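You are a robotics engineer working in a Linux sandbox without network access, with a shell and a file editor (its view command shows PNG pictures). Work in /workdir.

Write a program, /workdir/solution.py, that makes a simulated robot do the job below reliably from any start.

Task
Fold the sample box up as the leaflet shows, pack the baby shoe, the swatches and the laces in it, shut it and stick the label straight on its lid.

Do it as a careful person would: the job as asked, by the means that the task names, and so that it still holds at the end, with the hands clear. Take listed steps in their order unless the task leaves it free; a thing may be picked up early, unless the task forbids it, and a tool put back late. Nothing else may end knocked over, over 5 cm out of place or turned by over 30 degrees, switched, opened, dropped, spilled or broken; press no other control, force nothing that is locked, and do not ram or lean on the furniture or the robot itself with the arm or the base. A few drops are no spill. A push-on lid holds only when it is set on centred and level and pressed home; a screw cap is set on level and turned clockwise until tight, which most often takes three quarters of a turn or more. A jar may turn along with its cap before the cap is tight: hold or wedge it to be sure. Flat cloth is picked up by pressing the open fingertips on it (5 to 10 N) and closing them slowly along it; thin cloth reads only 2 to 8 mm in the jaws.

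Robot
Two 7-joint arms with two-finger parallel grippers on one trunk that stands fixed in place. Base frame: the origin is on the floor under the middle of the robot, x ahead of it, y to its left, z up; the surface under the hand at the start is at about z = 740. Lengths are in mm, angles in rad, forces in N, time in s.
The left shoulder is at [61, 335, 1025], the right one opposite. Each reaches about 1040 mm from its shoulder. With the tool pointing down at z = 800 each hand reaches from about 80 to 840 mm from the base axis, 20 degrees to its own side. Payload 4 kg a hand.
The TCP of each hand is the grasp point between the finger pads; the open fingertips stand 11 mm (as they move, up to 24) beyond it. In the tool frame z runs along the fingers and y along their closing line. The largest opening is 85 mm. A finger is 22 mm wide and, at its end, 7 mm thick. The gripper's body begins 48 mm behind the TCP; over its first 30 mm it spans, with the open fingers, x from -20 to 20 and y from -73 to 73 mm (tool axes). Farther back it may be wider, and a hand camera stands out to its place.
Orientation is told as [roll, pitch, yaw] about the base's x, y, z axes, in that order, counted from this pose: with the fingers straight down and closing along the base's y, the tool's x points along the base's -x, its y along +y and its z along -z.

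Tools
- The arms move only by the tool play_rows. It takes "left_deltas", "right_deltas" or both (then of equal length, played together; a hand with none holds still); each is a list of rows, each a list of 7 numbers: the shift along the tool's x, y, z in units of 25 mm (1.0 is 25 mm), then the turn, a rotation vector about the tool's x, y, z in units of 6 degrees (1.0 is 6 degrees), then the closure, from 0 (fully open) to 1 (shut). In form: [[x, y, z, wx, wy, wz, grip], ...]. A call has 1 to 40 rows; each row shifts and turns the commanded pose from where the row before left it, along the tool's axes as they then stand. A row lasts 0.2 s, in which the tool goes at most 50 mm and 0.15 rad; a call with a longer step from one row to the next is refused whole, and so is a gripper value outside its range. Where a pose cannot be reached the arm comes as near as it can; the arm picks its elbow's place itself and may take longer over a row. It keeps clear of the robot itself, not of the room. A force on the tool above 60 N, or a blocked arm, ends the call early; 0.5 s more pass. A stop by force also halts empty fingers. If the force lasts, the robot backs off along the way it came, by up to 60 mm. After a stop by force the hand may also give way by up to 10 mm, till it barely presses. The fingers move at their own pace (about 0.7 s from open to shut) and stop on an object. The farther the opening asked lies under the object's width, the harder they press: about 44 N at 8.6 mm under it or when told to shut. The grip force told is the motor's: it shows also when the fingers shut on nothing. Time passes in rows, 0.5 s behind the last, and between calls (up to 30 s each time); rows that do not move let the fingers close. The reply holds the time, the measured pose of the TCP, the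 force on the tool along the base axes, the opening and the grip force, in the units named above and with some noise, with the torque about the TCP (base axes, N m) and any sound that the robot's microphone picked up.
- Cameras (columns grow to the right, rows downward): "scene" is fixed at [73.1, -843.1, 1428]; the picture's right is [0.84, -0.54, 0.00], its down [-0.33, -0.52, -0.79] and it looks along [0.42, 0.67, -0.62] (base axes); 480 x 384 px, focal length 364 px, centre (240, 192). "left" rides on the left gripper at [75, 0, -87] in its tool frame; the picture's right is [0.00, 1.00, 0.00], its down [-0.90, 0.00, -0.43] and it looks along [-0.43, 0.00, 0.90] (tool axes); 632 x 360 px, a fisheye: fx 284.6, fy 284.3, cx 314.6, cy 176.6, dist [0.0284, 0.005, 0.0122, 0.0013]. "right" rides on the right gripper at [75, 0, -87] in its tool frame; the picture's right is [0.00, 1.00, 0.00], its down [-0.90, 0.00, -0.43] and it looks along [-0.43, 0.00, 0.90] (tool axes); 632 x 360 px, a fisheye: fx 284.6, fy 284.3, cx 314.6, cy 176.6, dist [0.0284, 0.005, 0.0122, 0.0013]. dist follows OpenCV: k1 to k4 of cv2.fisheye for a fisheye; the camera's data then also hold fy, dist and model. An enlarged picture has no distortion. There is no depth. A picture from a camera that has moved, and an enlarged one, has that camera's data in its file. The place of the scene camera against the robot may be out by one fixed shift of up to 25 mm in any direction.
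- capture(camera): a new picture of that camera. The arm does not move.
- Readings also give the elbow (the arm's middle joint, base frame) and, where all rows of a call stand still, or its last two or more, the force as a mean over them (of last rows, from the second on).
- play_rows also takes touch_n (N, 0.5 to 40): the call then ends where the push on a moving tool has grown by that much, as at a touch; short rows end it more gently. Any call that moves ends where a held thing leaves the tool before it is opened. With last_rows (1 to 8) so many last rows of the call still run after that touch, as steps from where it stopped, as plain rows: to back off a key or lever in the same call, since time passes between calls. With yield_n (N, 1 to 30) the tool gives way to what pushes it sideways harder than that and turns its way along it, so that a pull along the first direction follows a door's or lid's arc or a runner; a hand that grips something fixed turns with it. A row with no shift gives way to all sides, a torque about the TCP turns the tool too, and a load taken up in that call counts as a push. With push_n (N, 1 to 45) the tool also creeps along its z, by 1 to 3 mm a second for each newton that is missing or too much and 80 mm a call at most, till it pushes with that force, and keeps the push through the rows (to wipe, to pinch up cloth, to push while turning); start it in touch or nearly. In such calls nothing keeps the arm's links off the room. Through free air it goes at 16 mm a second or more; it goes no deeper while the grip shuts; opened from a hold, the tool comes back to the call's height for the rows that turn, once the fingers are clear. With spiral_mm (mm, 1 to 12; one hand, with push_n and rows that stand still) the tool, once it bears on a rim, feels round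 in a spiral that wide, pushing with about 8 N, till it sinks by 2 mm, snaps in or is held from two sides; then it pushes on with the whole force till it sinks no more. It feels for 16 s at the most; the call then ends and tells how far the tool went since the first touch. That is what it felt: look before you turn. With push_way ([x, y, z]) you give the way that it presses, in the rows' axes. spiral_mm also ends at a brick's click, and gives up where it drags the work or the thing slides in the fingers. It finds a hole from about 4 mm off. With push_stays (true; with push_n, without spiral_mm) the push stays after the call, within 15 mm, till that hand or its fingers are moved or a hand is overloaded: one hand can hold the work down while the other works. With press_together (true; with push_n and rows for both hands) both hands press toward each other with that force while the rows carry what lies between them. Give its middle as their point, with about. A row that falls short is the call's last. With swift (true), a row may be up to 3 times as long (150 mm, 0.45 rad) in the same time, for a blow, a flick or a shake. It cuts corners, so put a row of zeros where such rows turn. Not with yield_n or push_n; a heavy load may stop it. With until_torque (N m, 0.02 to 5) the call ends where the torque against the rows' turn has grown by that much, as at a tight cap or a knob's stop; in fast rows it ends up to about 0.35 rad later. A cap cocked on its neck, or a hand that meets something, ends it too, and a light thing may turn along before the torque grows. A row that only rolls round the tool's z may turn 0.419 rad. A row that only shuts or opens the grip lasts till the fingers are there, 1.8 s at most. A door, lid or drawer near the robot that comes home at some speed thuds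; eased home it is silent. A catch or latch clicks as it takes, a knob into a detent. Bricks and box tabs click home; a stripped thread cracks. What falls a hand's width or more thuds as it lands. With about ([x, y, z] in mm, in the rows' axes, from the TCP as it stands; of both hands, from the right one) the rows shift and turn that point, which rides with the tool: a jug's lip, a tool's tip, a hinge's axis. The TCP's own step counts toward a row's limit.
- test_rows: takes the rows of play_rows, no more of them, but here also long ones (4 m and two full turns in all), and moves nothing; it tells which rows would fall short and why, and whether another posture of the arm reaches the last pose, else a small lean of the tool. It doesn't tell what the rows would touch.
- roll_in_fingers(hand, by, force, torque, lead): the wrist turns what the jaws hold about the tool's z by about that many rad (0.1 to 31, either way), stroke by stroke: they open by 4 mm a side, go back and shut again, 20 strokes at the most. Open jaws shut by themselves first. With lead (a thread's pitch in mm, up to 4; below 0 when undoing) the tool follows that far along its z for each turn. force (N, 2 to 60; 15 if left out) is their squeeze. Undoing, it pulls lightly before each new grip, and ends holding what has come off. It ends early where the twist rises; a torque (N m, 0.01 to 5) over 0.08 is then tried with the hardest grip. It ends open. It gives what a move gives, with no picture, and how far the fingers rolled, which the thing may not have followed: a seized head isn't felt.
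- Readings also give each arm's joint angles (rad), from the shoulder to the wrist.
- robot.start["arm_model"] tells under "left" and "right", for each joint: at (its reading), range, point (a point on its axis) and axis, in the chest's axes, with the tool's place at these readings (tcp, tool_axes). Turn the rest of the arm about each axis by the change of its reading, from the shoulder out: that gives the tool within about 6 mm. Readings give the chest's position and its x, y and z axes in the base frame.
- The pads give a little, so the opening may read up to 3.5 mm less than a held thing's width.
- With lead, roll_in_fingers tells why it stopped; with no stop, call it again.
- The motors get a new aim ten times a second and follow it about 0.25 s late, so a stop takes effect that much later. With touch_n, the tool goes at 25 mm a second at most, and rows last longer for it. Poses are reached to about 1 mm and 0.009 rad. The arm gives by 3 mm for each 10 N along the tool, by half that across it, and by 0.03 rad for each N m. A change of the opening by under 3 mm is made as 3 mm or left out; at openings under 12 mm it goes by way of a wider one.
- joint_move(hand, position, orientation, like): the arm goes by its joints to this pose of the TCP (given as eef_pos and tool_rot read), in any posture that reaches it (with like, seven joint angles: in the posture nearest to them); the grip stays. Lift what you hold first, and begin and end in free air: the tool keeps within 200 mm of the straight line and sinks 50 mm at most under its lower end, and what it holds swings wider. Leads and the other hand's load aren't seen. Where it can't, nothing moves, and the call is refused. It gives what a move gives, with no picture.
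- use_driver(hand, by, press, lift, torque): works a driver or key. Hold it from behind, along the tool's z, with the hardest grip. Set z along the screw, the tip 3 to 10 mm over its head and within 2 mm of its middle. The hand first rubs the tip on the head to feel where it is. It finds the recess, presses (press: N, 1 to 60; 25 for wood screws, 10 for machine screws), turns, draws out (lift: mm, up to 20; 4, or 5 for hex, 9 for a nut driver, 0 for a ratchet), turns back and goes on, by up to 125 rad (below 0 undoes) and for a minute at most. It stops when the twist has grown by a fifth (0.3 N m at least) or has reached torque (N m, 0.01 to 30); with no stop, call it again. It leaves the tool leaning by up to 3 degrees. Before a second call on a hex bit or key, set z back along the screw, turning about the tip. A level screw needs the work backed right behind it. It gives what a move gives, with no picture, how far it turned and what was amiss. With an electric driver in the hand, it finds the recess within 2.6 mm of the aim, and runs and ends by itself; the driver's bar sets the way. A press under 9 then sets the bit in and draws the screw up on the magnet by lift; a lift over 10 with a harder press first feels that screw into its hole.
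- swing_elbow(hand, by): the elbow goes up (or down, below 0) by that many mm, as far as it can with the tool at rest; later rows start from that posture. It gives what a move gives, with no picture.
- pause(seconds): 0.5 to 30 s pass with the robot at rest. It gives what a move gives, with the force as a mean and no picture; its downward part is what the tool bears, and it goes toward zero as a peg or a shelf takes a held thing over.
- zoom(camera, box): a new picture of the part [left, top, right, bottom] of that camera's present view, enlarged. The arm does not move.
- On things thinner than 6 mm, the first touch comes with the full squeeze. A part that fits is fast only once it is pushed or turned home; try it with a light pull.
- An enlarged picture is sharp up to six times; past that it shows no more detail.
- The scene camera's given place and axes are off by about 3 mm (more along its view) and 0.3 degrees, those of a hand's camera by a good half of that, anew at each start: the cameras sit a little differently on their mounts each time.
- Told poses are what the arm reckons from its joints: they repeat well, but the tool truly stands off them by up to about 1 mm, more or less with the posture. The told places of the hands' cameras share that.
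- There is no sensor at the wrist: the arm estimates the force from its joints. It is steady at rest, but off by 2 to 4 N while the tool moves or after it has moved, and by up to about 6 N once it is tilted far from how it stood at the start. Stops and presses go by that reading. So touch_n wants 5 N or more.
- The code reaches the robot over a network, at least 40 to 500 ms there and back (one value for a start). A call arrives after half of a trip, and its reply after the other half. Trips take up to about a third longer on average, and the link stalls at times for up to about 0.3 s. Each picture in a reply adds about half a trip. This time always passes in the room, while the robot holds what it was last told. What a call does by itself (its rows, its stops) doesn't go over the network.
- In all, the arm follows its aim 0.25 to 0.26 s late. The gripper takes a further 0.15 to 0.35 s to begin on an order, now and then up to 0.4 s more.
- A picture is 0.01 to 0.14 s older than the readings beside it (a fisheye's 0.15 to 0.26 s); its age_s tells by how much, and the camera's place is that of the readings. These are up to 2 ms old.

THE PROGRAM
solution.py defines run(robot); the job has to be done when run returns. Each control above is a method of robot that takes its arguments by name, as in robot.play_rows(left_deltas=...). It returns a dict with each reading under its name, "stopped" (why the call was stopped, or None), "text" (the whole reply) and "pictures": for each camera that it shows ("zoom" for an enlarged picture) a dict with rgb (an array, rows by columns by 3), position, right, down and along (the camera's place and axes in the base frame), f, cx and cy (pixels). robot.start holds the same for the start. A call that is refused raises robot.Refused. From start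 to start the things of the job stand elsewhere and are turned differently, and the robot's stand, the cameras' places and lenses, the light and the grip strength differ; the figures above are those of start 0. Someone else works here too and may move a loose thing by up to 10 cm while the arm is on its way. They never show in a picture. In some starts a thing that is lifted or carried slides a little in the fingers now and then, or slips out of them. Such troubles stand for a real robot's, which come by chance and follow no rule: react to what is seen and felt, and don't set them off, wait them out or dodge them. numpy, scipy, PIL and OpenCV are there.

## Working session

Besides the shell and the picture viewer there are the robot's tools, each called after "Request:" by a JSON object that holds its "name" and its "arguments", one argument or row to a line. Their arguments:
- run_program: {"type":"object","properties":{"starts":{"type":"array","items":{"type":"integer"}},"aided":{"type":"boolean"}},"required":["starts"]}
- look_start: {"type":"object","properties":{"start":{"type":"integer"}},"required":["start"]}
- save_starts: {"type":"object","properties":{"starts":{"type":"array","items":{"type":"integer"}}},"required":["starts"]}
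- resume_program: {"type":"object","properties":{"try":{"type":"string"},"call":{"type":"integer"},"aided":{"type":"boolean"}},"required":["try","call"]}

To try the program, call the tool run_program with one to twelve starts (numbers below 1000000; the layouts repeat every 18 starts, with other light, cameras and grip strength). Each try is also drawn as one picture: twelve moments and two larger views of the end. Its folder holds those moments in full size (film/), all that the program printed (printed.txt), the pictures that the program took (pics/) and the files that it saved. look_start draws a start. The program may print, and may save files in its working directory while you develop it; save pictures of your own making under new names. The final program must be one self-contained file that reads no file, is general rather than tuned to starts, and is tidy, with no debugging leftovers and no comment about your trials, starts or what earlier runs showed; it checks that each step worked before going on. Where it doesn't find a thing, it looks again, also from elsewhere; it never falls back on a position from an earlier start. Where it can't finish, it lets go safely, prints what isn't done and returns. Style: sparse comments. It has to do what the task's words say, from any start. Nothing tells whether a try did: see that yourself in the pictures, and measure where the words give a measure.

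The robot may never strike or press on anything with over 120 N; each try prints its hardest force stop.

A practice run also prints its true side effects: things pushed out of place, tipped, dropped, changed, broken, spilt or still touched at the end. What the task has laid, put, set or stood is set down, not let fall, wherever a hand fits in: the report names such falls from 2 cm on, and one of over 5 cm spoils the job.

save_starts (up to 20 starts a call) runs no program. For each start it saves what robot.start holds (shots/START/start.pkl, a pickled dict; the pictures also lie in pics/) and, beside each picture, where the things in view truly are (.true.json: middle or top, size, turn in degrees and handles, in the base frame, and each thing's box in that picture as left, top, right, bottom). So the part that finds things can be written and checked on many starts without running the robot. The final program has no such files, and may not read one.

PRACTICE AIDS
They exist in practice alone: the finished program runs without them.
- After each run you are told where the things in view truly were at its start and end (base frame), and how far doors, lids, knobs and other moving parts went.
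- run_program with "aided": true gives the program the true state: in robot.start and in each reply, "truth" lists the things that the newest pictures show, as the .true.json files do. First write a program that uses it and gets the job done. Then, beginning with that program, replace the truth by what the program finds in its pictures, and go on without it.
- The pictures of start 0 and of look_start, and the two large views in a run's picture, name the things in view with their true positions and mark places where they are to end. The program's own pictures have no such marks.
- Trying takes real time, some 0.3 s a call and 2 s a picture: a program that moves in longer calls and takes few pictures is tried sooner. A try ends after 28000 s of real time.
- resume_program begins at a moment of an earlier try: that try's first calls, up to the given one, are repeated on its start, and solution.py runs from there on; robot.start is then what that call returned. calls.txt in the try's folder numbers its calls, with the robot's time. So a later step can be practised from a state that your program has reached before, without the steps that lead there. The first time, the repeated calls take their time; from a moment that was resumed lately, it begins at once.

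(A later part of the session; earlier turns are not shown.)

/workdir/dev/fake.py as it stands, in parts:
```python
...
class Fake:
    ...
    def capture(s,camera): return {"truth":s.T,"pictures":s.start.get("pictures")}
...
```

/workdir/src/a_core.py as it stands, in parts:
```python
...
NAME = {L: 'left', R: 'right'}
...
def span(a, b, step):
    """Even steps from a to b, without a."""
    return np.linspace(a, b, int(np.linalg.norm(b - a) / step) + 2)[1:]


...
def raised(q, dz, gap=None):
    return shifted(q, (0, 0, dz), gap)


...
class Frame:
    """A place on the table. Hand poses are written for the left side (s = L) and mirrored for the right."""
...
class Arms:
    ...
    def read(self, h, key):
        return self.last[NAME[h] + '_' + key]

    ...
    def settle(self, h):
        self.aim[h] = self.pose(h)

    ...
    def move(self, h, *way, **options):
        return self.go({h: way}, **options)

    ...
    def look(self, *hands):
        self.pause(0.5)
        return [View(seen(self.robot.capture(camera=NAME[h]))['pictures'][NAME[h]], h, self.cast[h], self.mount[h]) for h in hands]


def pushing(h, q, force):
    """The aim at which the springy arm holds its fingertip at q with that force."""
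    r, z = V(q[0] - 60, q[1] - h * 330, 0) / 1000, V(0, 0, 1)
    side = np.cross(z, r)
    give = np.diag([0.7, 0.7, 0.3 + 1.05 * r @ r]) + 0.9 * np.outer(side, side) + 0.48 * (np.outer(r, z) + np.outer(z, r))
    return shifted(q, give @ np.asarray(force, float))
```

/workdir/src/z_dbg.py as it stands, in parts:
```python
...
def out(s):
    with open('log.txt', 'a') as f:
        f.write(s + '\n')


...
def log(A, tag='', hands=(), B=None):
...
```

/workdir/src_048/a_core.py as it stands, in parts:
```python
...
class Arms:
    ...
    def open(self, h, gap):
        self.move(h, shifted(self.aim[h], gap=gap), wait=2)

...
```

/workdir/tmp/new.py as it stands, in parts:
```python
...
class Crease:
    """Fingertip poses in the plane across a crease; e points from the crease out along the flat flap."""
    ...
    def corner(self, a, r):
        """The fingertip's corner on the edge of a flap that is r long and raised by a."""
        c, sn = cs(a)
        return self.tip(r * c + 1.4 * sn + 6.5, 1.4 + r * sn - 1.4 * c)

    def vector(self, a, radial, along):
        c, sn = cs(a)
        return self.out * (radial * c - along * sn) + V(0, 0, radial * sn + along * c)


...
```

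```bash
cd /workdir; cat src/e_pack.py src/f_label.py src/z_dbg.py
```

```text
# ---------------------------------------------------------------- packing
# For each thing: the hand, the grip's place along the thing and its height, the opening, and the widths of a good grip.
PICKS = {'baby shoe': (R, -18, 18, 70, (22, 54)), 'swatches': (R, 0, 3, 85, (60, 72)), 'laces': (L, 0, 3, 85, (68, 81))}
# Where each thing goes in the tray: u, the level that it rests on, the hand's yaw and its lean along u.
BERTHS = {'baby shoe': (25, CARD, 90, -14), 'swatches': (-30, CARD, 0, 0), 'laces': (-27, CARD + HEIGHT['swatches'], 0, 0)}
BOX = [(rect(-66, 66, -95, 95), 72), (rect(60, 160, -145, 145), 230)]
WALLS = [(rect(-200, -63, -200, 200), 70), (rect(63, 200, -200, 200), 70), (rect(90, 200, -200, 200), 230),
         (rect(-200, 200, 85, 200), 71), (rect(-200, 200, -200, -85), 71)]


def lane(B, h, yaw, gap):
    return B.pose(h, -20, 250, 140, yaw, gap=gap)


def beside(B, h, q):
    """The pose q, moved out to the lane where the way to it leads past the open lid."""
    u, v, _ = B.local(q[:3])
    return shifted(q, h * B.M[:, 1] * max(0, 250 - h * v) * (u > 40))


def clearance(q, solids):
    """The least room between a hand, on its way in to q, and solids (frame, outline, height)."""
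    half = q[6] / 2
    body = [(a * x, b * y, -s) for a in (-1, 1) for b in (-1, 0, 1)
            for s, x, y in ((0, 11, half + 7), (20, 11, half + 15), (51, 15, half + 32), (90, 20, 75), (140, 32, 32), (220, 32, 32))]
    body += [(x, y, -s) for x in (-58, 58, 92) for y in (-20, 20) for s in (96, 139)]
    points = q[:3] + np.concatenate([V(*body) - (0, 0, d) for d in (0, 25, 50, 75)]) @ tool_axes(q).T
    room = []
    for F, outline, height in solids:
        p = F.local(points)
        room.append(np.maximum(np.maximum(outline.min(0) - p[:, :2], p[:, :2] - outline.max(0)).max(1), p[:, 2] - height).min())
    return min(room)


def pick_pose(F, name, gap, solids, usual):
    """The grip on a thing that best keeps the hand off the solids, how far it leans toward its camera, and its room."""
    h, along, w, _, _ = PICKS[name]
    shoe, options = name == 'baby shoe', []
    for flip in (0, 180):
        yaw = h * 140 + wrap(F.yaw + flip + (0 if shoe else 90) - h * 140)
        for a in (0, -12, 12, -24, 24, -36):
            for b in (0, -10, 10, -20, 20) if shoe else (0,):
                q = V(*F.at(along, 0, w + 11 * abs(cs(a)[1])), yaw, *(rz(yaw) @ V(-a, b, 0))[:2], gap)
                room, arm = clearance(q, solids), min(reach(h, backed(q, d)) for d in (0, 75))
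                cost = (np.interp(room, (-40, 5, 15), (300, 12, 0)) + np.interp(arm, (150, 255, 280, 680, 800), (300, 10, 0, 0, 300))
                        + 0.3 * abs(a) + 0.7 * abs(b) + 0.04 * abs(yaw - usual) + 3 * max(0, abs(h * yaw - 145) - 155))
                options.append((cost, q, a, room))
    note('grip', *min(options, key=lambda o: o[0])[1:])
    return min(options, key=lambda o: o[0])[1:]


def crowded(B, F, name):
    return pick_pose(F, name, PICKS[name][3], [(B, *part) for part in BOX], 0)[2] < 2


def pick(A, table, B, name, inside):
    """Grips a thing on the table or in the tray; gives which way it points, the grip's lean and its height, or None."""
    (h, _, _, gap, (narrowest, widest)), (u, level, yaw, _) = PICKS[name], BERTHS[name]
    if inside:
        F, solids, gap = B.moved(u, 0, 90, level), [(B, *wall) for wall in WALLS], gap - 20 * (name == 'baby shoe')
    else:
        F, solids = table.things[name], [(B, *part) for part in BOX]
        solids += [(G, OUTLINE[k], HEIGHT[k]) for k, G in table.things.items() if k != name]
    q, lean, room = pick_pose(F, name, gap, solids, h * (yaw + 60))
    if not inside:
        A.move(h, lane(B, h, 60, 60), beside(B, h, at_least(backed(q, 85), 140)))
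    for _ in range(5):
        A.travel({h: backed(q, 85)}, 140)
        G = spot(A.look(h), name, F, table.within)
        if G is None and inside:
            return None
        G = G or table.seek(A, name)
        same, F = F.near(G, 12, 12, 180), G
        q, lean, room = pick_pose(F, name, gap, solids, A.aim[h][3])
        if not inside:
            table.things[name] = F
        if room < -5 if inside else not same and crowded(B, F, name):
            return None
        if same:
            break
    A.move(h, backed(q, 75), backed(q, 45), speed=20)
    A.move(h, q, speed=12, touch_n=14)
    if A.pose(h)[2] < q[2] + 5:
        A.move(h, shifted(q, gap=narrowest - 2), wait=4)
        if narrowest < A.width(h) < widest:
            A.jaws(h, 0)
            log(A, 'gripped', [h])
            return np.sign(cs(q[3]) @ cs(F.yaw)), lean, A.aim[h][2] - F.o[2]
    log(A, 'missed', [h])
    A.jaws(h, gap)
    A.move(h, backed(A.aim[h], 85), speed=25)
    return None


def level_way(a, b):
    """Poses from a to b along which the lean turns with the hand, so that what it holds stays level."""
    spin = b[3] - a[3]
    return [turned(a, spin * t) * (1 - t) + turned(b, spin * (t - 1)) * t for t in np.linspace(0, 1, 2 + int(abs(spin) / 45))[1:]]


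def stow(A, B, name, toe, lean, w, inside):
    """Carries the held thing low over the wall and sets it down in the tray; False where it was lost or met the rim."""
    (h, along, *_), (u, level, yaw, lu) = PICKS[name], BERTHS[name]
    shoe, grip = name == 'baby shoe', A.aim[h]
    w += 3 if shoe else 12 * abs(cs(lean)[1])
    P = lambda d, gap=0.0, v=0: B.pose(h, u + d * cs(lu)[1], v + along * toe, level + w + d, yaw, lu, -lean * shoe, gap)
    over = 92 - level
    if inside:
        way = [raised(grip, 12), P(16)]
    else:
        up = at_least(backed(grip, 60), 92 + w)
        out = beside(B, h, up)
        way = [backed(grip, 60), up, out, *level_way(out, P(over, 0, 250)), P(over)]
    if not A.move(h, *way, speed=32):
        return False
    A.move(h, *map(P, (14, 11, 8, 5, 2, -1)), speed=15, touch_n=10)
    log(A, 'set', [h], B)
    if not A.holds(h):
        A.move(h, P(120), speed=20)
        return False
    if A.pose(h)[2] > P(24)[2]:
        A.move(h, P(over + 15), speed=20)
        A.move(h, *way[-2::-1], speed=32)
        let_go(A, h)
        return False
    A.jaws(h, min(85, A.width(h) + 9))
    A.move(h, P(120, A.aim[h][6]), speed=20)
    return True


def pack(A, table, B, name):
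    """Packs a thing till a look into the tray shows it there; one that fell in is taken up and set down properly."""
    h, areas, fell = PICKS[name][0], [], False
    colour, w, least = {'baby shoe': ('red', 25, 1000), 'swatches': ('pale', 20, 300), 'laces': ('blue', 30, 250)}[name]
    for _ in range(12):
        A.travel({-h: lane(B, -h, 0, 60)}, 140)
        up = at_least(A.aim[h], 140)
        if np.linalg.norm((up[:3] - B.o)[:2]) > 90:
            A.move(h, up, beside(B, h, up), lane(B, h, 0, 60))
        B, view = find_box(A, h, B, TRAY)
        areas.append(9 * 38 * 53 * share(view, colour, B, [(u, v, w) for u in range(-51, 61, 3) for v in range(-78, 79, 3)]))
        log(A, 'in tray %s %d' % (name, areas[-1]), [], B)
        inside = areas[-1] > areas[0] + least
        if inside and not fell:
            table.things.pop(name)
            return B
        W = table.packing_place(B) if not inside and crowded(B, table.things[name], name) else B
        if not B.near(W, 12, 5):
            A.move(h, lane(B, h, 0, 60))
            hold_wall(A, B, -h)
            B = slide_box(A, B, W, -h)
            continue
        try:
            grip = pick(A, table, B, name, inside)
            fell = grip is not None and not stow(A, B, name, *grip, inside)
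        except Bump:
            fell = A.holds(h)
            let_go(A, h)
    raise Trouble('the %s cannot be got into the box' % name)


# ---------------------------------------------------------------- shutting
HINGE = V(64, 0, 69.7)


def lid_axes(bend):
    """Along the lid from its hinge, and out of its inner face; the lid stands upright at 0."""
    c, s = cs(bend)
    return V(-s, 0, c), V(-c, 0, -s)


def top_grip(B, h, bend, gap, v=-40.0):
    """Jaws across the tuck flap, on the other hand's half."""
    u, _, w = HINGE + 140 * lid_axes(bend)[0]
    return B.pose(h, u, v, w, 270, 0, 24, gap)


def wing_grip(B, s, bend, out, ahead, gap):
    """Jaws across the lid from its side; `out` and `ahead` place the front fingertip from the wing's crease."""
    (e, n), v = lid_axes(bend), V(0, 1, 0)
    c, sn = cs(68)
    return B.grip(s, HINGE + (82 + out) * v + 92 * e + (ahead - gap / 2) * n, c * e + sn * v, c * v - sn * e, gap, 270)


def fold_wing(A, B, s, rest):
    """One hand holds the lid upright while the hand s folds its wing flat on it and keeps hold of both."""
    ahead = B.M @ V(12, 0, 0)
    A.go({-s: [B.pose(-s, -20, 150, 300, 200, 0, 24, 75), shifted(top_grip(B, -s, rest, 75, 115), ahead)],
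          s: [B.pose(s, -20, 220, 200, 200, 0, 40, 44), wing_grip(B, s, 0, 100, 0, 44)]})
    for lean in (rest, rest + 22, rest - 22):
        A.move(-s, shifted(top_grip(B, -s, lean, 75), ahead), speed=25)
        if A.shut(-s, top_grip(B, -s, lean, 0)):
            break
        A.jaws(-s, 75)
        A.move(-s, shifted(top_grip(B, -s, lean, 75, 115), ahead))
    else:
        raise Trouble('the lid cannot be got hold of')
    A.move(-s, *(raised(top_grip(B, -s, a, 0), -3) for a in span(lean, 0, 10)), speed=15)
    A.bear(-s, 12)
    log(A, 'upright', [-s], B)
    for _ in range(3):
        A.move(s, wing_grip(B, s, 0, 85, -26, 44), wing_grip(B, s, 0, 36, -24, 44), speed=25)
        A.move(s, *(wing_grip(B, s, 0, *p, 44) for p in ((36, 0), (28, 18), (14, 29), (0, 33), (-13, 30), (-23, 23))), speed=12)
        A.move(s, wing_grip(B, s, 0, -22, 12, 22), wing_grip(B, s, 0, -20, 1, 0), speed=6, wait=6)
        log(A, 'wing flat', [s, -s], B)
        if 4.3 < A.width(s) < 12:
            A.jaws(-s, 30)
            A.move(-s, raised(top_grip(B, -s, 0, 30, -10), 65), speed=25)
            return
        A.move(s, wing_grip(B, s, 0, -20, 22, 44), wait=2)
        A.move(s, wing_grip(B, s, 0, 85, 22, 44), speed=15)
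    raise Trouble('the %s wing does not fold' % NAME[s])


def tuck_pose(B, bend, fold, deeper):
    """The right fingertip on the outside of the tuck flap."""
    e, (d, inward) = lid_axes(bend)[0], lid_axes(bend + fold)
    lean = -np.interp(bend + fold, (100, 170, 200), (0, 14, 30))
    off = 1.4 + 10 * abs(inward @ lid_axes(90 - lean)[0]) - deeper
    return B.pose(R, *(HINGE + (0, -35, 0) + 123.7 * e + 34 * d - off * inward), 180, lean, 8)


def on_lid(B, bend, above=0.0):
    return B.pose(R, *(HINGE + 100 * lid_axes(bend)[0] + (0, 0, 1.6 + 10 * abs(cs(bend)[0]) + above)), 180, 0, 8)


def tuck_in(A, B):
    """The left hand lowers the lid while the right steers the tuck flap inside the front wall and then takes over."""
    hold = lambda a, gap=0: raised(wing_grip(B, L, a, -20, 1 + gap / 2, gap), -3)
    F, bends = B.moved(5, 0), np.linspace(28, 66, 8)
    A.go({L: [hold(a) for a in (0, 14, 28)], R: [raised(tuck_pose(B, 28, 0, -15), 70)]}, 30)
    A.move(R, tuck_pose(B, 28, 0, -12))
    for folded, fold in ((0, 106), (106, 118), (118, 130)):
        A.move(R, *(tuck_pose(F, 28, f, f / 25) for f in span(folded, fold, 14)), speed=12)
        log(A, 'tuck', [L, R], B)
        ways = {L: [hold(a) for a in bends], R: [tuck_pose(F, a, fold, 5) for a in bends]}
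        A.go(ways, 8, abreast=True)
        log(A, 'lid 66', [L, R], B)
        if A.pose(L)[2] < A.aim[L][2] + 4:
            break
        A.go({h: way[::-1] for h, way in ways.items()}, 12, abreast=True)
    else:
        raise Trouble('the tuck flap does not go in')
    off = tuck_pose(F, 66, 105, -18)
    A.move(R, off, raised(off, 55), on_lid(B, 66, 25), on_lid(B, 66, -3), speed=20)
    A.move(L, hold(66, 12), wait=2)
    A.move(L, *(wing_grip(B, L, 66, *p) for p in ((-14, 12, 30), (-4, 16, 36), (16, 16, 36))),
           raised(wing_grip(B, L, 66, 40, 16, 36), 30), raised(wing_grip(B, L, 66, 75, 16, 36), 50), speed=8)
    log(A, 'left away', [L, R], B)


def side_view(B):
    return B.pose(R, -20, 170, 110, 270, 15, 45, 85)


def shut_box(A, B):
    fold_wing(A, B, R, -24)
    A.move(L, B.pose(L, 64, 220, 250, 270, 0, 40, 44))
    A.move(R, wing_grip(B, R, 0, -20, 22, 44), wait=2)
    A.move(R, wing_grip(B, R, 0, 70, 22, 44), speed=15)
    A.move(R, B.pose(R, -20, 200, 200, 120, 0, 30, 60))
    B, _ = find_box(A, R, B, TRAY)
    fold_wing(A, B, L, -12)
    tuck_in(A, B)
    A.move(R, on_lid(B, 75), on_lid(B, 83), speed=6)
    for deep in (4, 8, 11):
        A.move(R, on_lid(B, 90, -deep), speed=6, wait=4)
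        log(A, 'shut', [R], B)
        A.move(R, on_lid(B, 90, 25), speed=5)
        A.go({R: [on_lid(B, 90, 100)], L: [aside(L, 240, 18)]})
        B, _ = find_box(A, R, B, SHUT)
        A.travel({R: side_view(B)}, 160)
        ajar = share(A.look(R)[0], 'card', B, [(u, 82, w) for u in range(-55, -19, 5) for w in (78, 81, 84)])
        log(A, 'ajar %.2f' % ajar, [], B)
        if ajar < 0.3:
            return B
        A.travel({R: on_lid(B, 90, 60)}, 200)
    raise Trouble('the lid does not stay shut')


# ---------------------------------------------------------------- the label
# How far past its place the hand holds the label, how high over the lid, and how steeply.
LAYING = [(12, 110, 0), (12, 72, 21), (9, 50, 21), (6, 36, 21), (3.5, 26, 21)]


def label_place(B):
    return B.moved(2, -20)


def label_grip(G, psi, du, dv, w, slope=0.0, roll=0.0, gap=0.0):
    """Jaws across the label's near left corner, coming in from `psi` degrees left of straight ahead."""
    M = turn((roll, slope, 0), 1)
    c, s = cs(psi)
    return G.grip(L, V(du - 31 - 11 * s, 38 + dv, w), M @ V(-c, s, 0), M @ V(s, c, 0), gap, 220)


def laying(S, psi, past, w, slope):
    return label_grip(S, psi, past, -past, LID + w, slope, slope)


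def label_angle(G):
    return next((psi for psi in range(80, 25, -5) if reach(L, label_grip(G, psi, 0, 0, 75)) < 660), 25)


def fetch_label(A, table, B):
    """Peels the label off its feeder by the corner that overhangs; gives the angle of the grip."""
    G = table.things['label']
    for _ in range(4):
        A.travel({L: G.pose(L, -40, 0, 150, 180, gap=60)}, 170)
        views = A.look(L)
        F = spot(views, 'label', G, table.within) or table.seek(A, 'label')
        same, G = G.near(F, 25, 10), F
        if same:
            break
    table.things['label'] = G = fit_edges(views, G, ON_FEEDER, 5)[0]
    psi = label_angle(G)
    P = lambda d=0.0, gap=0.0: label_grip(G, psi, 0, 0, 75.2 + d, gap=gap)
    peeled = lambda d: label_grip(G, psi, 0, -d * d / 100, 75.2 + d, 0, math.degrees(math.asin(d / 45)))
    A.move(L, backed(P(90, 18), 50), backed(P(0, 18), 50))
    A.settle(L)
    A.move(L, P(0, 18), speed=15)
    A.shut(L, P())
    log(A, 'pinch %d' % psi, [L], G)
    slack = A.force(L)[2]
    A.move(L, *map(peeled, (4, 8, 12, 16)), speed=1.5, wait=2)
    log(A, 'peeled', [L], G)
    if slack - A.force(L)[2] > 4:
        A.move(L, *map(peeled, (20, 25, 30)), speed=1.5, wait=2)
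    A.move(L, P(40), P(110), speed=10)
    log(A, 'up', [L], G)
    return psi


def watch_pose(B):
    return B.pose(R, 0, 110, 160, 90, 10, 25, 60)


def lay_label(A, B, psi):
    """Lays the label's far part on the lid and steers it to its place; False where the hand holds none."""
    # While its corner is held up, the label shows a little beyond the place where it will lie.
    S, T = label_place(B).moved(3.6, 0), label_place(B).moved(1.5, 0, 3.1)
    for p, speed in zip(LAYING, (30, 20, 6, 6, 6)):
        A.move(L, laying(T, psi, *p), speed=speed)
    for _ in range(4):
        view, = A.look(R)
        F = spot_shape(view, S, LAID, 45, 0.25)
        log(A, 'laid', [L], S)
        if F is None or S.near(F, 4, 1.4):
            break
        T = Frame(*(S.o + rz(S.yaw - F.yaw) @ (T.o - F.o))[:2], T.yaw + S.yaw - F.yaw)
        A.move(L, *(laying(T, psi, *p) for p in LAYING[1:]), speed=8)
    return share(view, 'card', S, [(u, v, LID) for u in range(-30, 31, 5) for v in range(-35, 21, 5)]) < 0.7


def stick_label(A, table, B):
    for _ in range(3):
        A.travel({R: watch_pose(B)}, 160)
        psi = fetch_label(A, table, B)
        if lay_label(A, B, psi):
            break
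        A.move(L, at_least(A.aim[L], 180))
        let_go(A, L)
    else:
        raise Trouble('the label does not come off its feeder')
    S = label_place(B)
    q = S.pose(R, 22, 22, LID + 2.5, 90, 0, 15)
    A.move(R, raised(q, 30), raised(q, 10))
    A.press(R, q, 15)
    A.move(L, raised(A.aim[L], 3, 10), wait=2)
    A.move(L, backed(A.aim[L], 20), speed=3)
    A.move(L, backed(A.aim[L], 60), at_least(backed(A.aim[L], 80), 190), aside(L, 240, 18))
    A.move(R, raised(q, 30))
    B, view = find_box(A, R, B, SHUT)
    S = spot_shape(view, S, ON_LID, 30) or S
    dabs = [S.pose(R, u, -v, LID, 90, gap=40) for v in (-38, -13, 13, 38) for u in (14, 0, -14)]
    A.move(R, raised(dabs[0], 30))
    A.move(R, *(p for q in dabs for p in (raised(q, 5), *[pushing(R, q, (0, 0, -12))] * 2, raised(q, 5))), speed=10)
    B, view = find_box(A, R, B, SHUT)
    F = spot_shape(view, label_place(B), ON_LID, 30)
    note('label', F, B)
    if F is None or not label_place(B).near(F, 15, 5):
        raise Trouble('the label is not straight in its place')


# ---------------------------------------------------------------- the job
def let_go(A, *hands):
    """Sets down what the hands hold, opens them and lifts them."""
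    hands = hands or tuple(NAME)
    for h in hands:
        A.settle(h)
    holding = [h for h in hands if A.holds(h)]
    if holding:
        depth = min(A.aim[h][2] for h in holding) - TABLE - 4
        A.go({h: [raised(A.aim[h], -depth)] for h in holding}, 10, touch_n=8)
    A.go({h: [shifted(A.aim[h], gap=min(85, A.width(h) + 20))] for h in hands}, wait=2)
    A.go({h: [backed(A.aim[h], 50), at_least(backed(A.aim[h], 50), 160)] for h in hands}, 20)


def run(robot):
    A, table = Arms(robot), Table()
    left = ['folding the box', *('packing the ' + name for name in PICKS), 'shutting the box', 'labelling it']
    try:
        B = fold_box(A, table)
        left.pop(0)
        for name in PICKS:
            B = pack(A, table, B, name)
            left.pop(0)
        B = shut_box(A, B)
        left.pop(0)
        stick_label(A, table, B)
        left.pop(0)
        A.move(R, aside(R, 90, 60))
    except (Trouble, robot.Refused) as why:
        print('Stopped: %s. Not done: %s.' % (why, ', '.join(left) or 'nothing'))
        try:
            let_go(A)
        except (Trouble, robot.Refused) as why:
            print('The hands could not be drawn back: %s.' % why)


SHORT = {'front wall': 'F', 'back wall': 'B', 'lid': 'Lid', 'tuck flap': 'T', 'left front ear': 'LFe', 'left back ear': 'LBe',
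         'right front ear': 'RFe', 'right back ear': 'RBe', 'left outer wall': 'LO', 'left wall top': 'LT', 'left inner wall': 'LI',
         'right outer wall': 'RO', 'right wall top': 'RT', 'right inner wall': 'RI', 'left lid wing': 'LW', 'right lid wing': 'RW'}
SEEN, TRUE, PEND, CALLS = {}, {}, [], [0]


def out(s):
    with open('log.txt', 'a') as f:
        f.write(s + '\n')


def seen(r):
    TRUE.update({t['name']: t for t in r.get('truth', [])})
    return r


def fmt(x):
    if isinstance(x, Frame):
        return '(%.1f,%.1f,%.1f)' % (*x.o[:2], x.yaw)
    if isinstance(x, np.ndarray):
        return str(np.round(x, 1).tolist())
    return '%.2f' % x if isinstance(x, float) else str(x)


def true_of(name):
    t = TRUE.get({'blank': 'sample box', 'boot': 'football boot'}.get(name, name))
    return t and 'T(%d,%d,%d)' % (*t['centre'][:2], wrap(t['yaw'] + (0 if name == 'laces' else 90)))


def note(*a):
    name = a[1] if a[0] == 'spot' else a[0]
    name = 'blank' if name.startswith('shape') else name
    out('   ' + ' '.join(map(fmt, a)) + ' ' + (true_of(name) or ''))


def trace(A):
    seen(A.last)
    for ln in A.last['text'].split('\n'):
        if ln and not ln.startswith(('t:', 'left_', 'right_', 'chest', 'left joints', 'right joints', 'stops so', 'hardest')):
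            out(' !! t%.0f %s' % (A.last['t'], ln[:200]))


def log(A, tag='', hands=(), B=None):
    T = {t['name']: t for t in A.last.get('truth', [])}
    s = '%s t%.0f' % (tag, A.last['t'])
    for h in hands:
        p, f = A.pose(h)[:3], A.force(h)
        d = A.aim[h][:3] - p
        if B is not None:
            p, f, d = B.local(p), f @ B.M, d @ B.M
        s += ' %s[%.1f %.1f %.1f] d[%.0f %.0f %.0f] f[%.0f %.0f %.0f]' % (NAME[h][0], *p, *d, *f)
        s += ' e%d j%d,%d,%d|%d,%d,%d' % (A.slant(h), *np.degrees(A.read(h, 'joint angles'))[[0, 1, 2, 4, 5, 6]])
        if A.width(h) > 1:
            s += ' w%.1f' % A.width(h)
    if 'sample box' in T and B is not None:
        b = T['sample box']
        s += ' box%.0f,%.0f,%.0f/%d' % (*B.local(b['centre'])[:2], wrap(b['yaw'] + 90 - B.yaw), b['tilt'])
    for k, v in SHORT.items():
        if 'sample box ' + k in T:
            a = T['sample box ' + k]['now']
            if abs(a - SEEN.get(k, 0)) > 1.9:
                s += ' %s%.0f' % (v, a)
                SEEN[k] = a
    out(s)
```

```bash
cd /workdir; ls runs/059_start373 runs/059_start373/film runs/059_start373/pics; cat runs/059_start373/calls.txt | cut -c1-250; cat runs/059_start373/log.txt | cut -c1-260; cat runs/059_start373/printed.txt; cat dev/sum.sh dev/build.sh
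```

```text
runs/059_start373:
calls.txt
film
film.png
log.txt
pics
printed.txt
solution.py

runs/059_start373/film:
00_0s.png
01_0s.png
02_8s.png
03_8s.png
04_15s.png
05_15s.png
06_23s.png
07_23s.png
08_30s.png
09_30s.png
10_35s.png
11_35s.png

runs/059_start373/pics:
000_left.json
000_left.png
000_right.json
000_right.png
000_scene.json
000_scene.png
004_left.json
004_left.png
005_right.json
005_right.png
009_left.json
009_left.png
010_right.json
010_right.png
014_left.json
014_left.png
015_right.json
015_right.png
1 7.8 s play_rows
2 8.9 s pause
3 9.1 s capture
4 9.4 s capture
5 14.6 s play_rows
6 15.8 s pause
7 15.9 s capture
8 16.2 s capture
9 23.4 s play_rows
10 24.5 s pause
11 24.7 s capture
12 24.9 s capture
13 26.6 s play_rows
14 28.1 s play_rows
15 29.5 s play_rows
16 30.4 s play_rows
17 32.0 s play_rows
18 34.5 s play_rows
   spot blank 0.83 (380.0,-65.0,-6.0) T(376,-65,-4)
   spot blank 0.84 (375.0,-65.0,-6.0) T(376,-65,-4)
   spot baby shoe 0.96 (341.0,-378.3,152.0) T(333,-393,152)
   spot swatches 0.82 (488.7,-422.4,18.0) T(458,-433,-161)
   spot laces 0.71 (292.0,191.0,90.0) T(290,190,91)
   spot boot 0.80 (417.0,-551.0,0.0) T(433,-558,-180)
   spot label 0.84 (482.2,250.6,-34.0) T(482,255,-33)
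   survey 6 228.00 (376.2,-65.4,-4.3) [0.8, -1.7, -3.0, 0.1, 0.0, -0.2] [2.1, 0.2, -1.3, -0.0, 0.0, -0.1] 
   place 2.24 440.00 -120.00 6 14.32 285.22 550.06 
   blank (376.3,-65.2,-4.2) 123 96 T(376,-65,-4)
 !! t30 stopped in row 5 (right hand): the force on the tool passed its limit at 60 N (the readings are from after the stop); the commanded pose is now the measured one
Stopped: stopped in row 5 (right hand): the force on the tool passed its limit at 60 N (the readings are from after the stop); the commanded pose is now the measured one. Not done: folding the box, packing the baby shoe, packing the swatches, packing the laces, shutting the box, labelling it.
#!/bin/bash
# usage: sum.sh NNN  -> compact summary of a batch
python3 - "$1" <<'PY'
import sys,glob,re
for d in sorted(glob.glob('/workdir/runs/%s_start*'%sys.argv[1]),key=lambda d:int(d.split('start')[1])):
    n=int(d.split('start')[1]); P=open(d+'/printed.txt').read().strip()
    try: L=open(d+'/log.txt').read().split('\n')
    except OSError: print(n,P); continue
    g=lambda p:[l for l in L if l.strip().startswith(p)]
    f=lambda l:[list(map(float,x.split(','))) for x in re.findall(r'\(([-\d.,]+)\)',l)]
    s='%d(%d)'%(n,n%18)
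    for k,want in (('survey',1),('push',3),('pinched',1),('lid t',1),('hem',2),('pressed',2),('outside',2),('gripped',3),('missed',0),('wing flat',2),('tuck',1),('shut',1),('pinch ',1),('laid',1),('elbow',None)):
        if want is not None and len(g(k))!=want: s+=' %s*%d'%(k,len(g(k)))
    s+=' set'+str([float(re.search(r'\[\S+ \S+ (\S+)\]',l).group(1)) for l in g('set')])
    s+=' clk'+''.join(l.split()[3] for l in g('outside'))+' out'+str([float(l.split()[1]) for l in g('outside')]).replace('0.0','0')
    s+=' ajar'+','.join(l.split()[1] for l in g('ajar'))
    if g('label') and len(f(g('label')[0]))>1:
        F,B=f(g('label')[0])[:2]; i=max(k for k,l in enumerate(L) if l.startswith('laid')); la=f(L[i-1])[0]
        import math; c,sn=math.cos(math.radians(B[2])),math.sin(math.radians(B[2])); dx,dy=F[0]-B[0],F[1]-B[1]
        s+=' label(%.0f,%.0f,%.1f) laid%.1f'%(c*dx+sn*dy,-sn*dx+c*dy,F[2]-B[2],la[2]-B[2])
    ev=[l for l in L if l.startswith(' !!') and 'click' not in l and 'as was asked' not in l]
    k=[i for i,l in enumerate(L) if l.startswith('in tray')]; k=k[0] if k else len(L)
    ev=[l for i,l in enumerate(L) if l in ev and not('left the tool' in l and i<k and any(x.startswith(('down','pressed','loose')) for x in L[max(0,i-3):i]))]
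    print(s,P[:200]); 
    for l in ev[:5]: print('     ',re.sub('; the commanded.*|approached as far as the arm can|\(1 is at the shoulder\)','',l)[:150])
PY
#!/bin/bash
cd /workdir; cat src/[a-f]_*.py src/z_dbg.py "$@" > solution.py; python3 -m py_compile solution.py
```

View /workdir/runs/059_start373/film/09_30s.png

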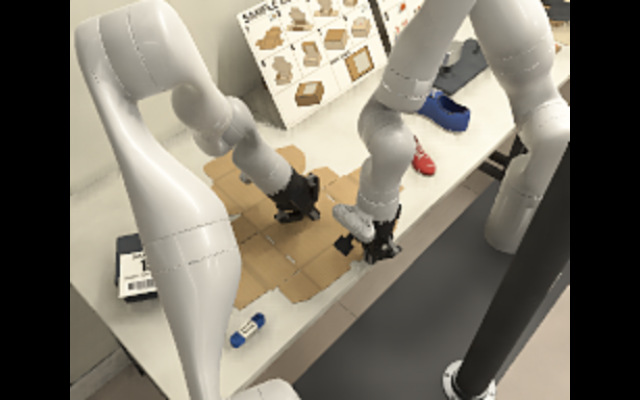

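View /workdir/runs/059_start373/pics/015_right.png

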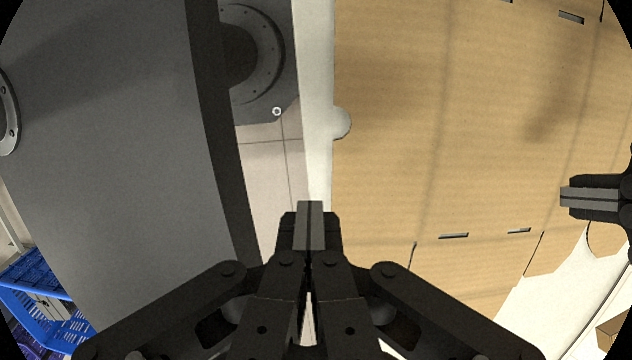

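```bash
cd /workdir; grep -h -m1 '^push' runs/0[45]*_start*/log.txt | cut -c1-200; echo; for d in runs/*_start13 runs/*_start211; do echo $d; grep -m3 -E '^push|blank \(' $d/log.txt | cut -c1-200; done
```

```text
push -2.3 t30 r[-135.7 -30.9 0.3] d[8 -1 -0] f[-13 -1 2] l[9.2 -25.0 5.1] d[-9 3 -15] f[6 -2 26] box1,1,-0/0
push -1.5 t30 r[-136.5 -31.0 0.0] d[8 -1 1] f[-11 1 2] l[11.0 -24.6 5.2] d[-11 3 -17] f[6 -2 28] box0,-0,-1/0
push -0.7 t29 r[-137.3 -32.3 0.1] d[9 1 -0] f[-15 -1 6] l[10.5 -25.5 5.3] d[-9 5 -15] f[6 -1 27] box-0,-1,0/0
push -1.2 t31 r[-136.8 -30.8 0.0] d[10 -1 -1] f[-15 0 2] l[10.4 -25.1 5.1] d[-11 2 -18] f[9 -2 21] box-0,-1,0/0
push -2.5 t30 r[-135.5 -30.9 0.2] d[8 -1 -0] f[-14 -3 3] l[10.6 -25.0 5.1] d[-10 3 -15] f[6 -2 27] box1,1,-0/0
push -1.4 t30 r[-136.6 -30.5 0.1] d[8 -1 1] f[-11 2 2] l[10.1 -25.5 5.2] d[-10 4 -17] f[7 -3 25] box0,-1,-1/0
push -0.7 t31 r[-137.3 -30.8 0.1] d[9 -0 -0] f[-17 -0 5] l[10.6 -25.3 5.5] d[-9 4 -15] f[6 -3 27] box-0,-1,0/0
push -0.7 t31 r[-137.3 -30.3 0.2] d[10 -1 -1] f[-15 1 1] l[9.4 -25.4 5.1] d[-11 2 -18] f[8 -2 23] box-1,-1,0/0
push -1.6 t30 r[-136.4 -30.9 0.1] d[7 0 1] f[-10 1 3] l[9.3 -24.4 5.2] d[-10 4 -20] f[5 1 25] box0,-0,-1/0
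push -0.4 t29 r[-137.6 -30.5 0.2] d[9 -1 0] f[-16 2 4] l[9.4 -25.0 5.6] d[-8 4 -15] f[6 -0 28] box-1,0,0/0
push -2.6 t31 r[-135.4 -31.2 0.1] d[6 1 1] f[-8 -1 0] l[9.6 -24.9 5.4] d[-7 6 -15] f[3 -0 27] box2,-0,0/0
push -0.7 t30 r[-137.3 -30.6 0.0] d[8 0 1] f[-12 -1 5] l[10.7 -25.8 5.3] d[-10 7 -18] f[6 -2 25] box0,0,-1/0
push -1.3 t29 r[-136.7 -30.0 0.2] d[8 -1 0] f[-13 3 2] l[9.8 -25.0 4.8] d[-8 5 -15] f[3 2 26] box0,-1,-0/0
push -2.3 t35 r[-135.7 -31.6 -0.8] d[8 1 1] f[-14 1 0] l[10.1 -25.0 5.2] d[-9 4 -15] f[9 1 26] box0,0,0/0
push -1.7 t34 r[-136.3 -30.6 -1.5] d[10 -1 0] f[-12 -1 0] e44 l[10.1 -24.0 5.2] d[-11 -0 -16] f[5 3 27] e63 box1,-1,-0/0
push -1.7 t33 r[-136.3 -30.4 0.2] d[7 -0 0] f[-12 4 1] e44 l[9.6 -25.3 5.2] d[-9 6 -17] f[4 -2 24] e53 box-0,-0,0/0
push -3.1 t28 r[-134.9 -30.3 0.0] d[7 -1 -0] f[-10 3 1] e7 l[9.2 -25.3 5.0] d[-9 4 -16] f[4 1 25] e103 box2,-0,0/0
push -0.7 t33 r[-137.3 -31.5 0.2] d[9 -0 0] f[-13 1 1] e74 l[10.0 -25.2 5.3] d[-10 4 -17] f[6 -0 28] e106 box-1,0,-1/0
push -2.2 t32 r[-135.8 -31.5 0.4] d[7 0 0] f[-9 2 4] e102 l[9.9 -24.5 5.3] d[-9 4 -16] f[5 1 27] e73 box1,-0,0/0
push -1.2 t37 r[-136.8 -30.9 -0.5] d[10 -1 -0] f[-11 3 -0] e51 l[10.0 -25.2 5.1] d[-10 2 -14] f[6 -2 26] e48 box0,0,-0/0
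push -1.4 t36 r[-136.6 -30.9 0.1] d[9 -0 -1] f[-15 1 2] e83 l[10.2 -25.0 5.4] d[-11 3 -17] f[5 -2 26] e86 box-0,-1,-1/0
push -1.2 t30 r[-136.8 -31.3 0.1] d[8 0 -0] f[-16 1 4] e50 l[10.0 -25.5 5.6] d[-9 5 -15] f[6 -4 26] e93 box-0,-0,0/0
push -2.5 t35 r[-135.5 -30.6 0.1] d[8 -0 -0] f[-12 2 -0] e73 l[10.5 -25.6 5.0] d[-10 4 -15] f[11 0 26] e92 box1,0,-0/0
push -1.4 t28 r[-136.6 -31.1 0.3] d[10 -0 -1] f[-14 -2 6] e0 l[9.8 -25.4 5.6] d[-9 3 -13] f[7 -1 28] e38 box-1,-0,-0/0
push -1.9 t30 r[-136.1 -30.1 0.2] d[7 -1 1] f[-12 3 2] e2 j-1,24,66 l[9.9 -24.7 5.4] d[-11 5 -20] f[8 0 26] e41 j-28,46,-15 box1,-0,-1/0
push -1.8 t32 r[-136.2 -29.6 0.4] d[9 -2 -0] f[-16 4 2] e82 j27,38,11 l[9.5 -25.1 5.2] d[-9 3 -15] f[8 -1 24] e70 j-19,43,0 box1,-0,-0/0
push -0.6 t31 r[-137.4 -29.8 0.1] d[9 -1 0] f[-14 1 6] e56 j21,25,31 l[10.3 -25.5 5.8] d[-9 5 -15] f[7 -0 24] e80 j-41,21,1 box-0,-1,-0/0
push -1.9 t31 r[-136.1 -31.3 0.1] d[8 0 -0] f[-12 2 3] e60 j28,22,11 l[10.1 -25.1 5.2] d[-9 4 -15] f[4 1 28] e91 j-26,26,-8 box0,-1,-0/0
push -1.3 t35 r[-136.7 -30.5 -0.1] d[7 0 1] f[-13 1 2] e96 j41,26,37 l[10.1 -25.1 5.3] d[-7 6 -15] f[6 -1 28] e99 j-58,7,0 box-0,-1,0/0
push -2.6 t32 r[-135.4 -31.1 0.3] d[8 -0 -1] f[-14 1 2] e60 j19,37,6 l[9.7 -24.9 4.9] d[-11 2 -17] f[5 -1 22] e67 j-10,61,1 box2,-1,0/0
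push -7.7 t31 r[-130.3 -30.3 3.3] d[1 -0 -2] f[-4 -1 7] e93 j37,30,43 l[9.6 -25.0 5.2] d[-9 6 -18] f[6 -1 24] e74 j-24,26,-26 box0,-1,-1/0
push -1.4 t39 r[-136.6 -31.0 0.0] d[8 0 0] f[-14 3 3] e61 j38,16,16 l[10.3 -25.0 5.5] d[-8 5 -15] f[7 -0 27] e47 j-58,22,6 box1,-1,-0/0
push -2.4 t33 r[-135.6 -31.3 -1.5] d[10 0 0] f[-12 1 -1] e34 j9,42,2 l[9.9 -24.8 4.9] d[-10 0 -16] f[6 -1 27] e148 j20,63,-9 box3,-1,-0/0
push -0.7 t36 r[-137.3 -30.2 0.2] d[8 -0 0] f[-16 3 1] e55 j36,15,25 l[9.9 -25.1 5.2] d[-9 6 -17] f[5 -1 26] e57 j-36,28,-13 box-0,-1,-0/0
push -1.6 t32 r[-136.4 -30.1 0.3] d[8 -2 1] f[-12 1 4] e61 j19,39,38 l[9.6 -24.7 4.6] d[-10 3 -17] f[8 0 25] e48 j-26,44,-4 box0,-1,-0/0
push -0.4 t38 r[-137.6 -31.0 0.1] d[9 -1 0] f[-13 0 4] e84 j27,36,23 l[10.4 -25.5 5.7] d[-11 4 -18] f[3 -1 27] e35 j-31,46,1 box-0,-1,-1/0
push -0.4 t31 r[-137.6 -30.6 0.2] d[9 -1 0] f[-12 1 3] e55 j21,25,32 l[10.0 -25.1 5.2] d[-8 5 -14] f[5 -0 28] e81 j-41,21,1 box-0,-1,-0/0
push -2.5 t31 r[-135.5 -30.8 0.2] d[7 -0 -0] f[-12 2 2] e59 j28,22,11 l[9.4 -25.0 5.1] d[-8 4 -15] f[4 1 28] e92 j-25,26,-8 box0,-1,0/0
push -2.4 t31 r[-135.6 -30.7 0.0] d[9 -1 -1] f[-14 1 2] e62 j19,37,6 l[10.2 -24.7 5.2] d[-11 1 -18] f[6 -0 23] e66 j-10,61,0 box2,-1,0/0
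push -2.8 t33 r[-135.2 -31.7 -1.3] d[9 0 0] f[-11 0 -1] e32 j9,42,2 l[9.5 -24.9 5.1] d[-10 1 -16] f[7 -0 24] e148 j20,63,-8 box2,-1,-0/0
push -1.2 t34 r[-136.8 -30.8 0.0] d[8 -0 0] f[-18 1 3] e82 j35,24,4 l[10.2 -25.1 5.4] d[-9 4 -15] f[5 -2 28] e21 j-50,35,13 box0,-1,0/0
push -1.1 t33 r[-136.9 -30.8 -1.0] d[9 -0 1] f[-14 -0 1] e98 j39,27,-9 l[10.3 -25.1 5.3] d[-10 4 -15] f[6 -1 29] e83 j-22,33,-5 box0,-1,-0/0
push -1.6 t36 r[-136.4 -30.2 0.2] d[9 -1 -1] f[-16 3 6] e40 j12,33,7 l[9.7 -24.7 5.3] d[-9 2 -13] f[5 -4 30] e125 j-4,31,-5 box-0,-0,-0/0
push -0.7 t31 r[-137.3 -31.3 0.2] d[9 0 -0] f[-18 0 6] e96 j48,22,-15 l[11.2 -24.4 5.6] d[-11 4 -17] f[5 -1 24] e70 j-26,33,-7 box-1,-0,0/0
push -1.4 t31 r[-136.6 -31.1 0.3] d[8 -0 0] f[-14 1 4] e52 j17,34,32 l[10.7 -24.6 5.3] d[-11 3 -17] f[6 -2 26] e47 j-27,44,-2 box0,0,-1/0
push -0.6 t31 r[-137.4 -30.5 0.2] d[9 -1 0] f[-14 1 4] e80 j28,31,28 l[9.7 -25.1 5.1] d[-9 4 -16] f[4 -2 26] e74 j-26,34,-9 box-1,-1,-0/0
push -2.4 t29 r[-135.6 -31.1 0.1] d[8 0 -1] f[-17 -0 6] e72 j28,27,-1 l[10.0 -25.1 4.9] d[-10 3 -16] f[5 1 26] e57 j-21,47,0 box0,-0,-0/0
push -2.9 t43 r[-135.1 -31.0 -0.8] d[9 -0 -0] f[-11 2 -1] e36 j48,48,-9|9,42,2 l[9.7 -25.2 5.0] d[-10 1 -16] f[6 0 24] e20 j16,57,-4|-22,64,19 box2,-1,-0/0
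push -2.3 t38 r[-135.7 -29.9 0.0] d[7 -1 0] f[-11 3 4] e0 j39,32,1|-4,12,67 l[10.7 -25.6 5.1] d[-10 6 -17] f[3 0 25] e83 j22,52,-21|-24,25,-24 box1,-0,-0/0
push -1.6 t31 r[-136.4 -31.1 0.0] d[8 0 -0] f[-14 2 2] e20 j48,33,-5|7,14,25 l[10.2 -25.2 5.0] d[-10 4 -16] f[4 -0 27] e62 j24,50,-15|-30,34,-4 box0,-1,0/0
push -2.5 t36 r[-135.5 -30.2 0.0] d[7 -1 0] f[-12 2 5] e97 j28,45,-27|32,37,18 l[10.1 -25.9 5.1] d[-10 4 -17] f[2 -1 24] e65 j9,54,-17|-21,43,-6 box1,0,-0/0
push -0.6 t29 r[-137.4 -30.6 -0.7] d[11 -1 -1] f[-15 -2 -0] e56 j44,49,-16|17,43,-4 l[9.7 -25.0 4.2] d[-10 1 -15] f[8 1 20] e48 j11,58,-13|-13,63,13 box-0,1,-0/0
push -0.9 t33 r[-137.1 -30.0 0.2] d[8 -0 1] f[-12 0 1] e84 j25,37,-24|35,24,43 l[10.3 -25.3 5.4] d[-7 6 -15] f[6 -1 26] e116 j6,48,-30|-35,4,-22 box-1,-1,0/0
push -2.4 t33 r[-135.6 -31.3 -1.1] d[8 0 1] f[-14 1 -0] e74 j41,38,-21|30,24,0 l[11.2 -24.2 5.4] d[-11 3 -15] f[4 1 27] e70 j16,49,-17|-28,34,0 box2,-1,-0/0
push -1.9 t30 r[-136.1 -30.8 0.3] d[9 -1 -1] f[-14 0 4] e88 j32,47,-25|27,39,0 l[10.0 -25.0 5.2] d[-11 2 -18] f[6 2 23] e44 j16,60,-12|-17,62,5 box0,0,0/0
push -2.2 t31 r[-135.8 -30.9 0.0] d[9 -0 -1] f[-15 2 4] e5 j65,41,0|0,32,18 l[10.0 -25.2 4.9] d[-9 3 -13] f[8 -3 26] e56 j7,45,-13|-32,35,17 box1,-1,-0/0
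push -0.7 t34 r[-137.3 -31.1 0.2] d[9 0 -0] f[-18 1 1] e101 j34,39,-29|41,26,-2 l[10.6 -26.0 5.4] d[-9 5 -15] f[4 -2 24] e90 j12,49,-22|-27,26,-6 box-1,-2,0/0
push -1.3 t33 r[-136.7 -30.4 0.4] d[8 -1 0] f[-12 0 2] e56 j34,40,-16|21,29,34 l[9.8 -24.6 5.6] d[-9 4 -17] f[5 -2 24] e73 j9,51,-18|-25,33,-9 box0,-0,-0/0

runs/014_start13
runs/042_start13
runs/047_start13
   blank (374.0,-64.7,-4.3) 121 99 T(376,-65,-4)
push -3.1 t28 r[-134.9 -30.3 0.0] d[7 -1 -0] f[-10 3 1] e7 l[9.2 -25.3 5.0] d[-9 4 -16] f[4 1 25] e103 box2,-0,0/0
push -2.7 t119 r[-0.2 -237.9 0.2] d[-0 7 -2] f[1 -10 1] e165 l[75.4 67.1 175.7] d[1 0 -10] f[0 7 18] e142 w3.1 box1,1,1/0
runs/049_start211
   blank (377.0,-64.8,-4.4) 121 96 T(376,-65,-4)
push -0.7 t31 r[-137.3 -31.3 0.2] d[9 0 -0] f[-18 0 6] e96 j48,22,-15 l[11.2 -24.4 5.6] d[-11 4 -17] f[5 -1 24] e70 j-26,33,-7 box-1,-0,0/0
push -3.3 t126 r[1.0 -237.3 -0.1] d[-1 6 -2] f[0 -13 6] e177 j57,44,137 l[74.0 66.4 178.0] d[-0 -0 -11] f[2 3 17] e110 j-91,58,-20 w3.1 box-1,2,1/0grep: runs/014_start13/log.txt: No such file or directory
grep: runs/042_start13/log.txt: No such file or directory
```

```bash
cd /workdir; cat > dev/t_373.py <<'EOF'


def run(robot):
    A = Arms(robot)
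    A.aim[R][3] = A.aim[R][3]
    B = Frame(376.3, -65.2, -4.2)
    for h, yaw in ((R, -94.2), (L, 175.8)):
        A.aim[h][3] = yaw
        A.settle(h)
    C = Crease(B, R, (-64, 30), (-1, 0), 90)
    log(A, 'start', [R, L], B)
    out(str(A.aim[R].round(1)) + str(C.corner(0, 74.5).round(1)))
    down = pushing(R, C.corner(0, 74.5), (0, 0, -4))
    push = pushing(R, C.corner(0, 67.5), C.vector(0, -13, -3))
    try:
        for q in [raised(down, 9), raised(down, 6), raised(down, 3), down, down, *span(down, push, 4)]:
            A.move(R, q)
            log(A, 'step', [R], B)
    except Bump as why:
        log(A, 'bump', [R], B)
        out(A.last['text'])
    A.look(R)
EOF
dev/build.sh dev/t_373.py
```

```text
(no output)
```

Request:
{"name": "resume_program", "arguments": {
  "try": "059_start373",
  "call": 14,
  "aided": true
}}

```text
start 373: the program crashed; ended at 28 s after 0 calls; force stops 0; side effects: sample box is still touched; picture: runs/060_start373/film.png
truly, at the start (base frame, mm): sample box middle [376.0, -65.0, 741.0], turned -94.0 degrees; baby shoe middle [333.0, -393.0, 762.0], turned 62.0 degrees; sample box inside top [380.0, -65.0, 743.0], turned -94.0 degrees; swatches middle [458.0, -433.0, 748.0], turned 109.0 degrees; laces middle [290.0, 190.0, 749.0], turned 91.0 degrees; label middle [482.0, 255.0, 815.0], turned -123.0 degrees; leaflet middle [739.0, -459.0, 873.0], turned -90.0 degrees; football boot middle [433.0, -558.0, 775.0], turned 90.0 degrees; sample box left back ear middle [481.0, 46.0, 741.0], turned to 0.0 degrees (shut 90.0, open 0.0); sample box left wall top middle [388.0, 99.0, 741.0], turned to 0.0 degrees (shut 90.0, open 0.0); sample box left outer wall middle [385.0, 62.0, 741.0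], turned to 0.0 degrees (shut 90.0, open 0.0); label feeder middle [513.0, 234.0, 777.0], turned -123.0 degrees; sample box left inner wall middle [391.0, 136.0, 741.0], turned to 0.0 degrees (shut 90.0, open 0.0); sample box left lid wing middle [579.0, 27.0, 741.0], turned to 0.0 degrees (shut 90.0, open 0.0); sample box right lid wing middle [562.0, -187.0, 741.0], turned to 0.0 degrees (shut 90.0, open 0.0); sample box back wall middle [474.0, -72.0, 741.0], turned to -0.0 degrees (shut 90.0, open 0.0)
truly, at the end (base frame, mm): sample box middle [376.0, -65.0, 741.0], turned -94.0 degrees; baby shoe middle [333.0, -393.0, 762.0], turned 62.0 degrees; sample box inside top [380.0, -65.0, 743.0], turned -94.0 degrees; swatches middle [458.0, -433.0, 748.0], turned 109.0 degrees; laces middle [290.0, 190.0, 749.0], turned 91.0 degrees; label middle [482.0, 255.0, 815.0], turned -123.0 degrees; sample box front wall middle [278.0, -58.0, 741.0], turned to 0.0 degrees (shut 90.0, open 0.0); sample box back wall middle [474.0, -72.0, 741.0], turned to 0.0 degrees (shut 90.0, open 0.0); sample box right front ear middle [270.0, -176.0, 741.0], turned to 0.0 degrees (shut 90.0, open 0.0); sample box right outer wall middle [366.0, -192.0, 741.0], turned to 0.0 degrees (shut 90.0, open 0.0); sample box right back ear middle [463.0, -191.0, 741.0], turned to 0.0 degrees (shut 90.0, open 0.0); sample box left outer wall middle [385.0, 62.0, 741.0], turned to 0.0 degrees (shut 90.0, open 0.0); sample box right wall top middle [363.0, -229.0, 742.0], turned to -0.0 degrees (shut 90.0, open 0.0); sample box left back ear middle [481.0, 46.0, 741.0], turned to 0.0 degrees (shut 90.0, open 0.0); sample box left front ear middle [288.0, 61.0, 742.0], turned to 0.0 degrees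 (shut 90.0, open 0.0); sample box left wall top middle [388.0, 99.0, 742.0], turned to -0.0 degrees (shut 90.0, open 0.0)
truly, parts that move: sample box left back ear turns from 90 (shut) to 0 (open) degrees: 0 at the start, 0 to 0 on the way, 0 at the end; sample box left wall top turns from 90 (shut) to 0 (open) degrees: 0 at the start, 0 to 0 on the way, -0 at the end; sample box left outer wall turns from 90 (shut) to 0 (open) degrees: 0 at the start, 0 to 0 on the way, 0 at the end; sample box left inner wall turns from 90 (shut) to 0 (open) degrees: 0 at the start, 0 to 0 on the way, 0 at the end; sample box left lid wing turns from 90 (shut) to 0 (open) degrees: 0 at the start, 0 to 0 on the way, 0 at the end; sample box right lid wing turns from 90 (shut) to 0 (open) degrees: 0 at the start, 0 to 0 on the way, 0 at the end; sample box back wall turns from 90 (shut) to 0 (open) degrees: -0 at the start, -0 to -0 on the way, 0 at the end; sample box right back ear turns from 90 (shut) to 0 (open) degrees: 0 at the start, 0 to 0 on the way, 0 at the end
Traceback (most recent call last):
  File "solution.py", line 1517, in run
    A = Arms(robot)
  File "solution.py", line 180, in __init__
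    self.cast = {h: colour_cast(self.last['pictures'][NAME[h]]) for h in NAME}
                                ~~~~~~~~~~~~~~~~~~~~~^^^^^^^^^
KeyError: 'left'
```

```bash
cd /workdir; cat >> src/z_dbg.py <<'EOF'


def resumed(robot, yl, yr):
    """Arms for a resumed try, with the hands' yaws near yl and yr."""
    pics = robot.start.setdefault('pictures', {})
    for h in NAME:
        if NAME[h] not in pics:
            pics[NAME[h]] = robot.capture(camera=NAME[h])['pictures'][NAME[h]]
    A = Arms(robot)
    A.cast = dict.fromkeys(NAME, np.ones(3))
    for h, yaw in ((L, yl), (R, yr)):
        A.aim[h][3] = yaw
        A.settle(h)
    return A
EOF
python3 - <<'EOF'
import re
s=open('/workdir/dev/t_373.py').read()
s=s.replace("""    A = Arms(robot)
    A.aim[R][3] = A.aim[R][3]
""","    A = resumed(robot, 176, -94)\n").replace("""    for h, yaw in ((R, -94.2), (L, 175.8)):
        A.aim[h][3] = yaw
        A.settle(h)
""","")
open('/workdir/dev/t_373.py','w').write(s)
EOF
dev/build.sh dev/t_373.py
```

```text
(no output)
```

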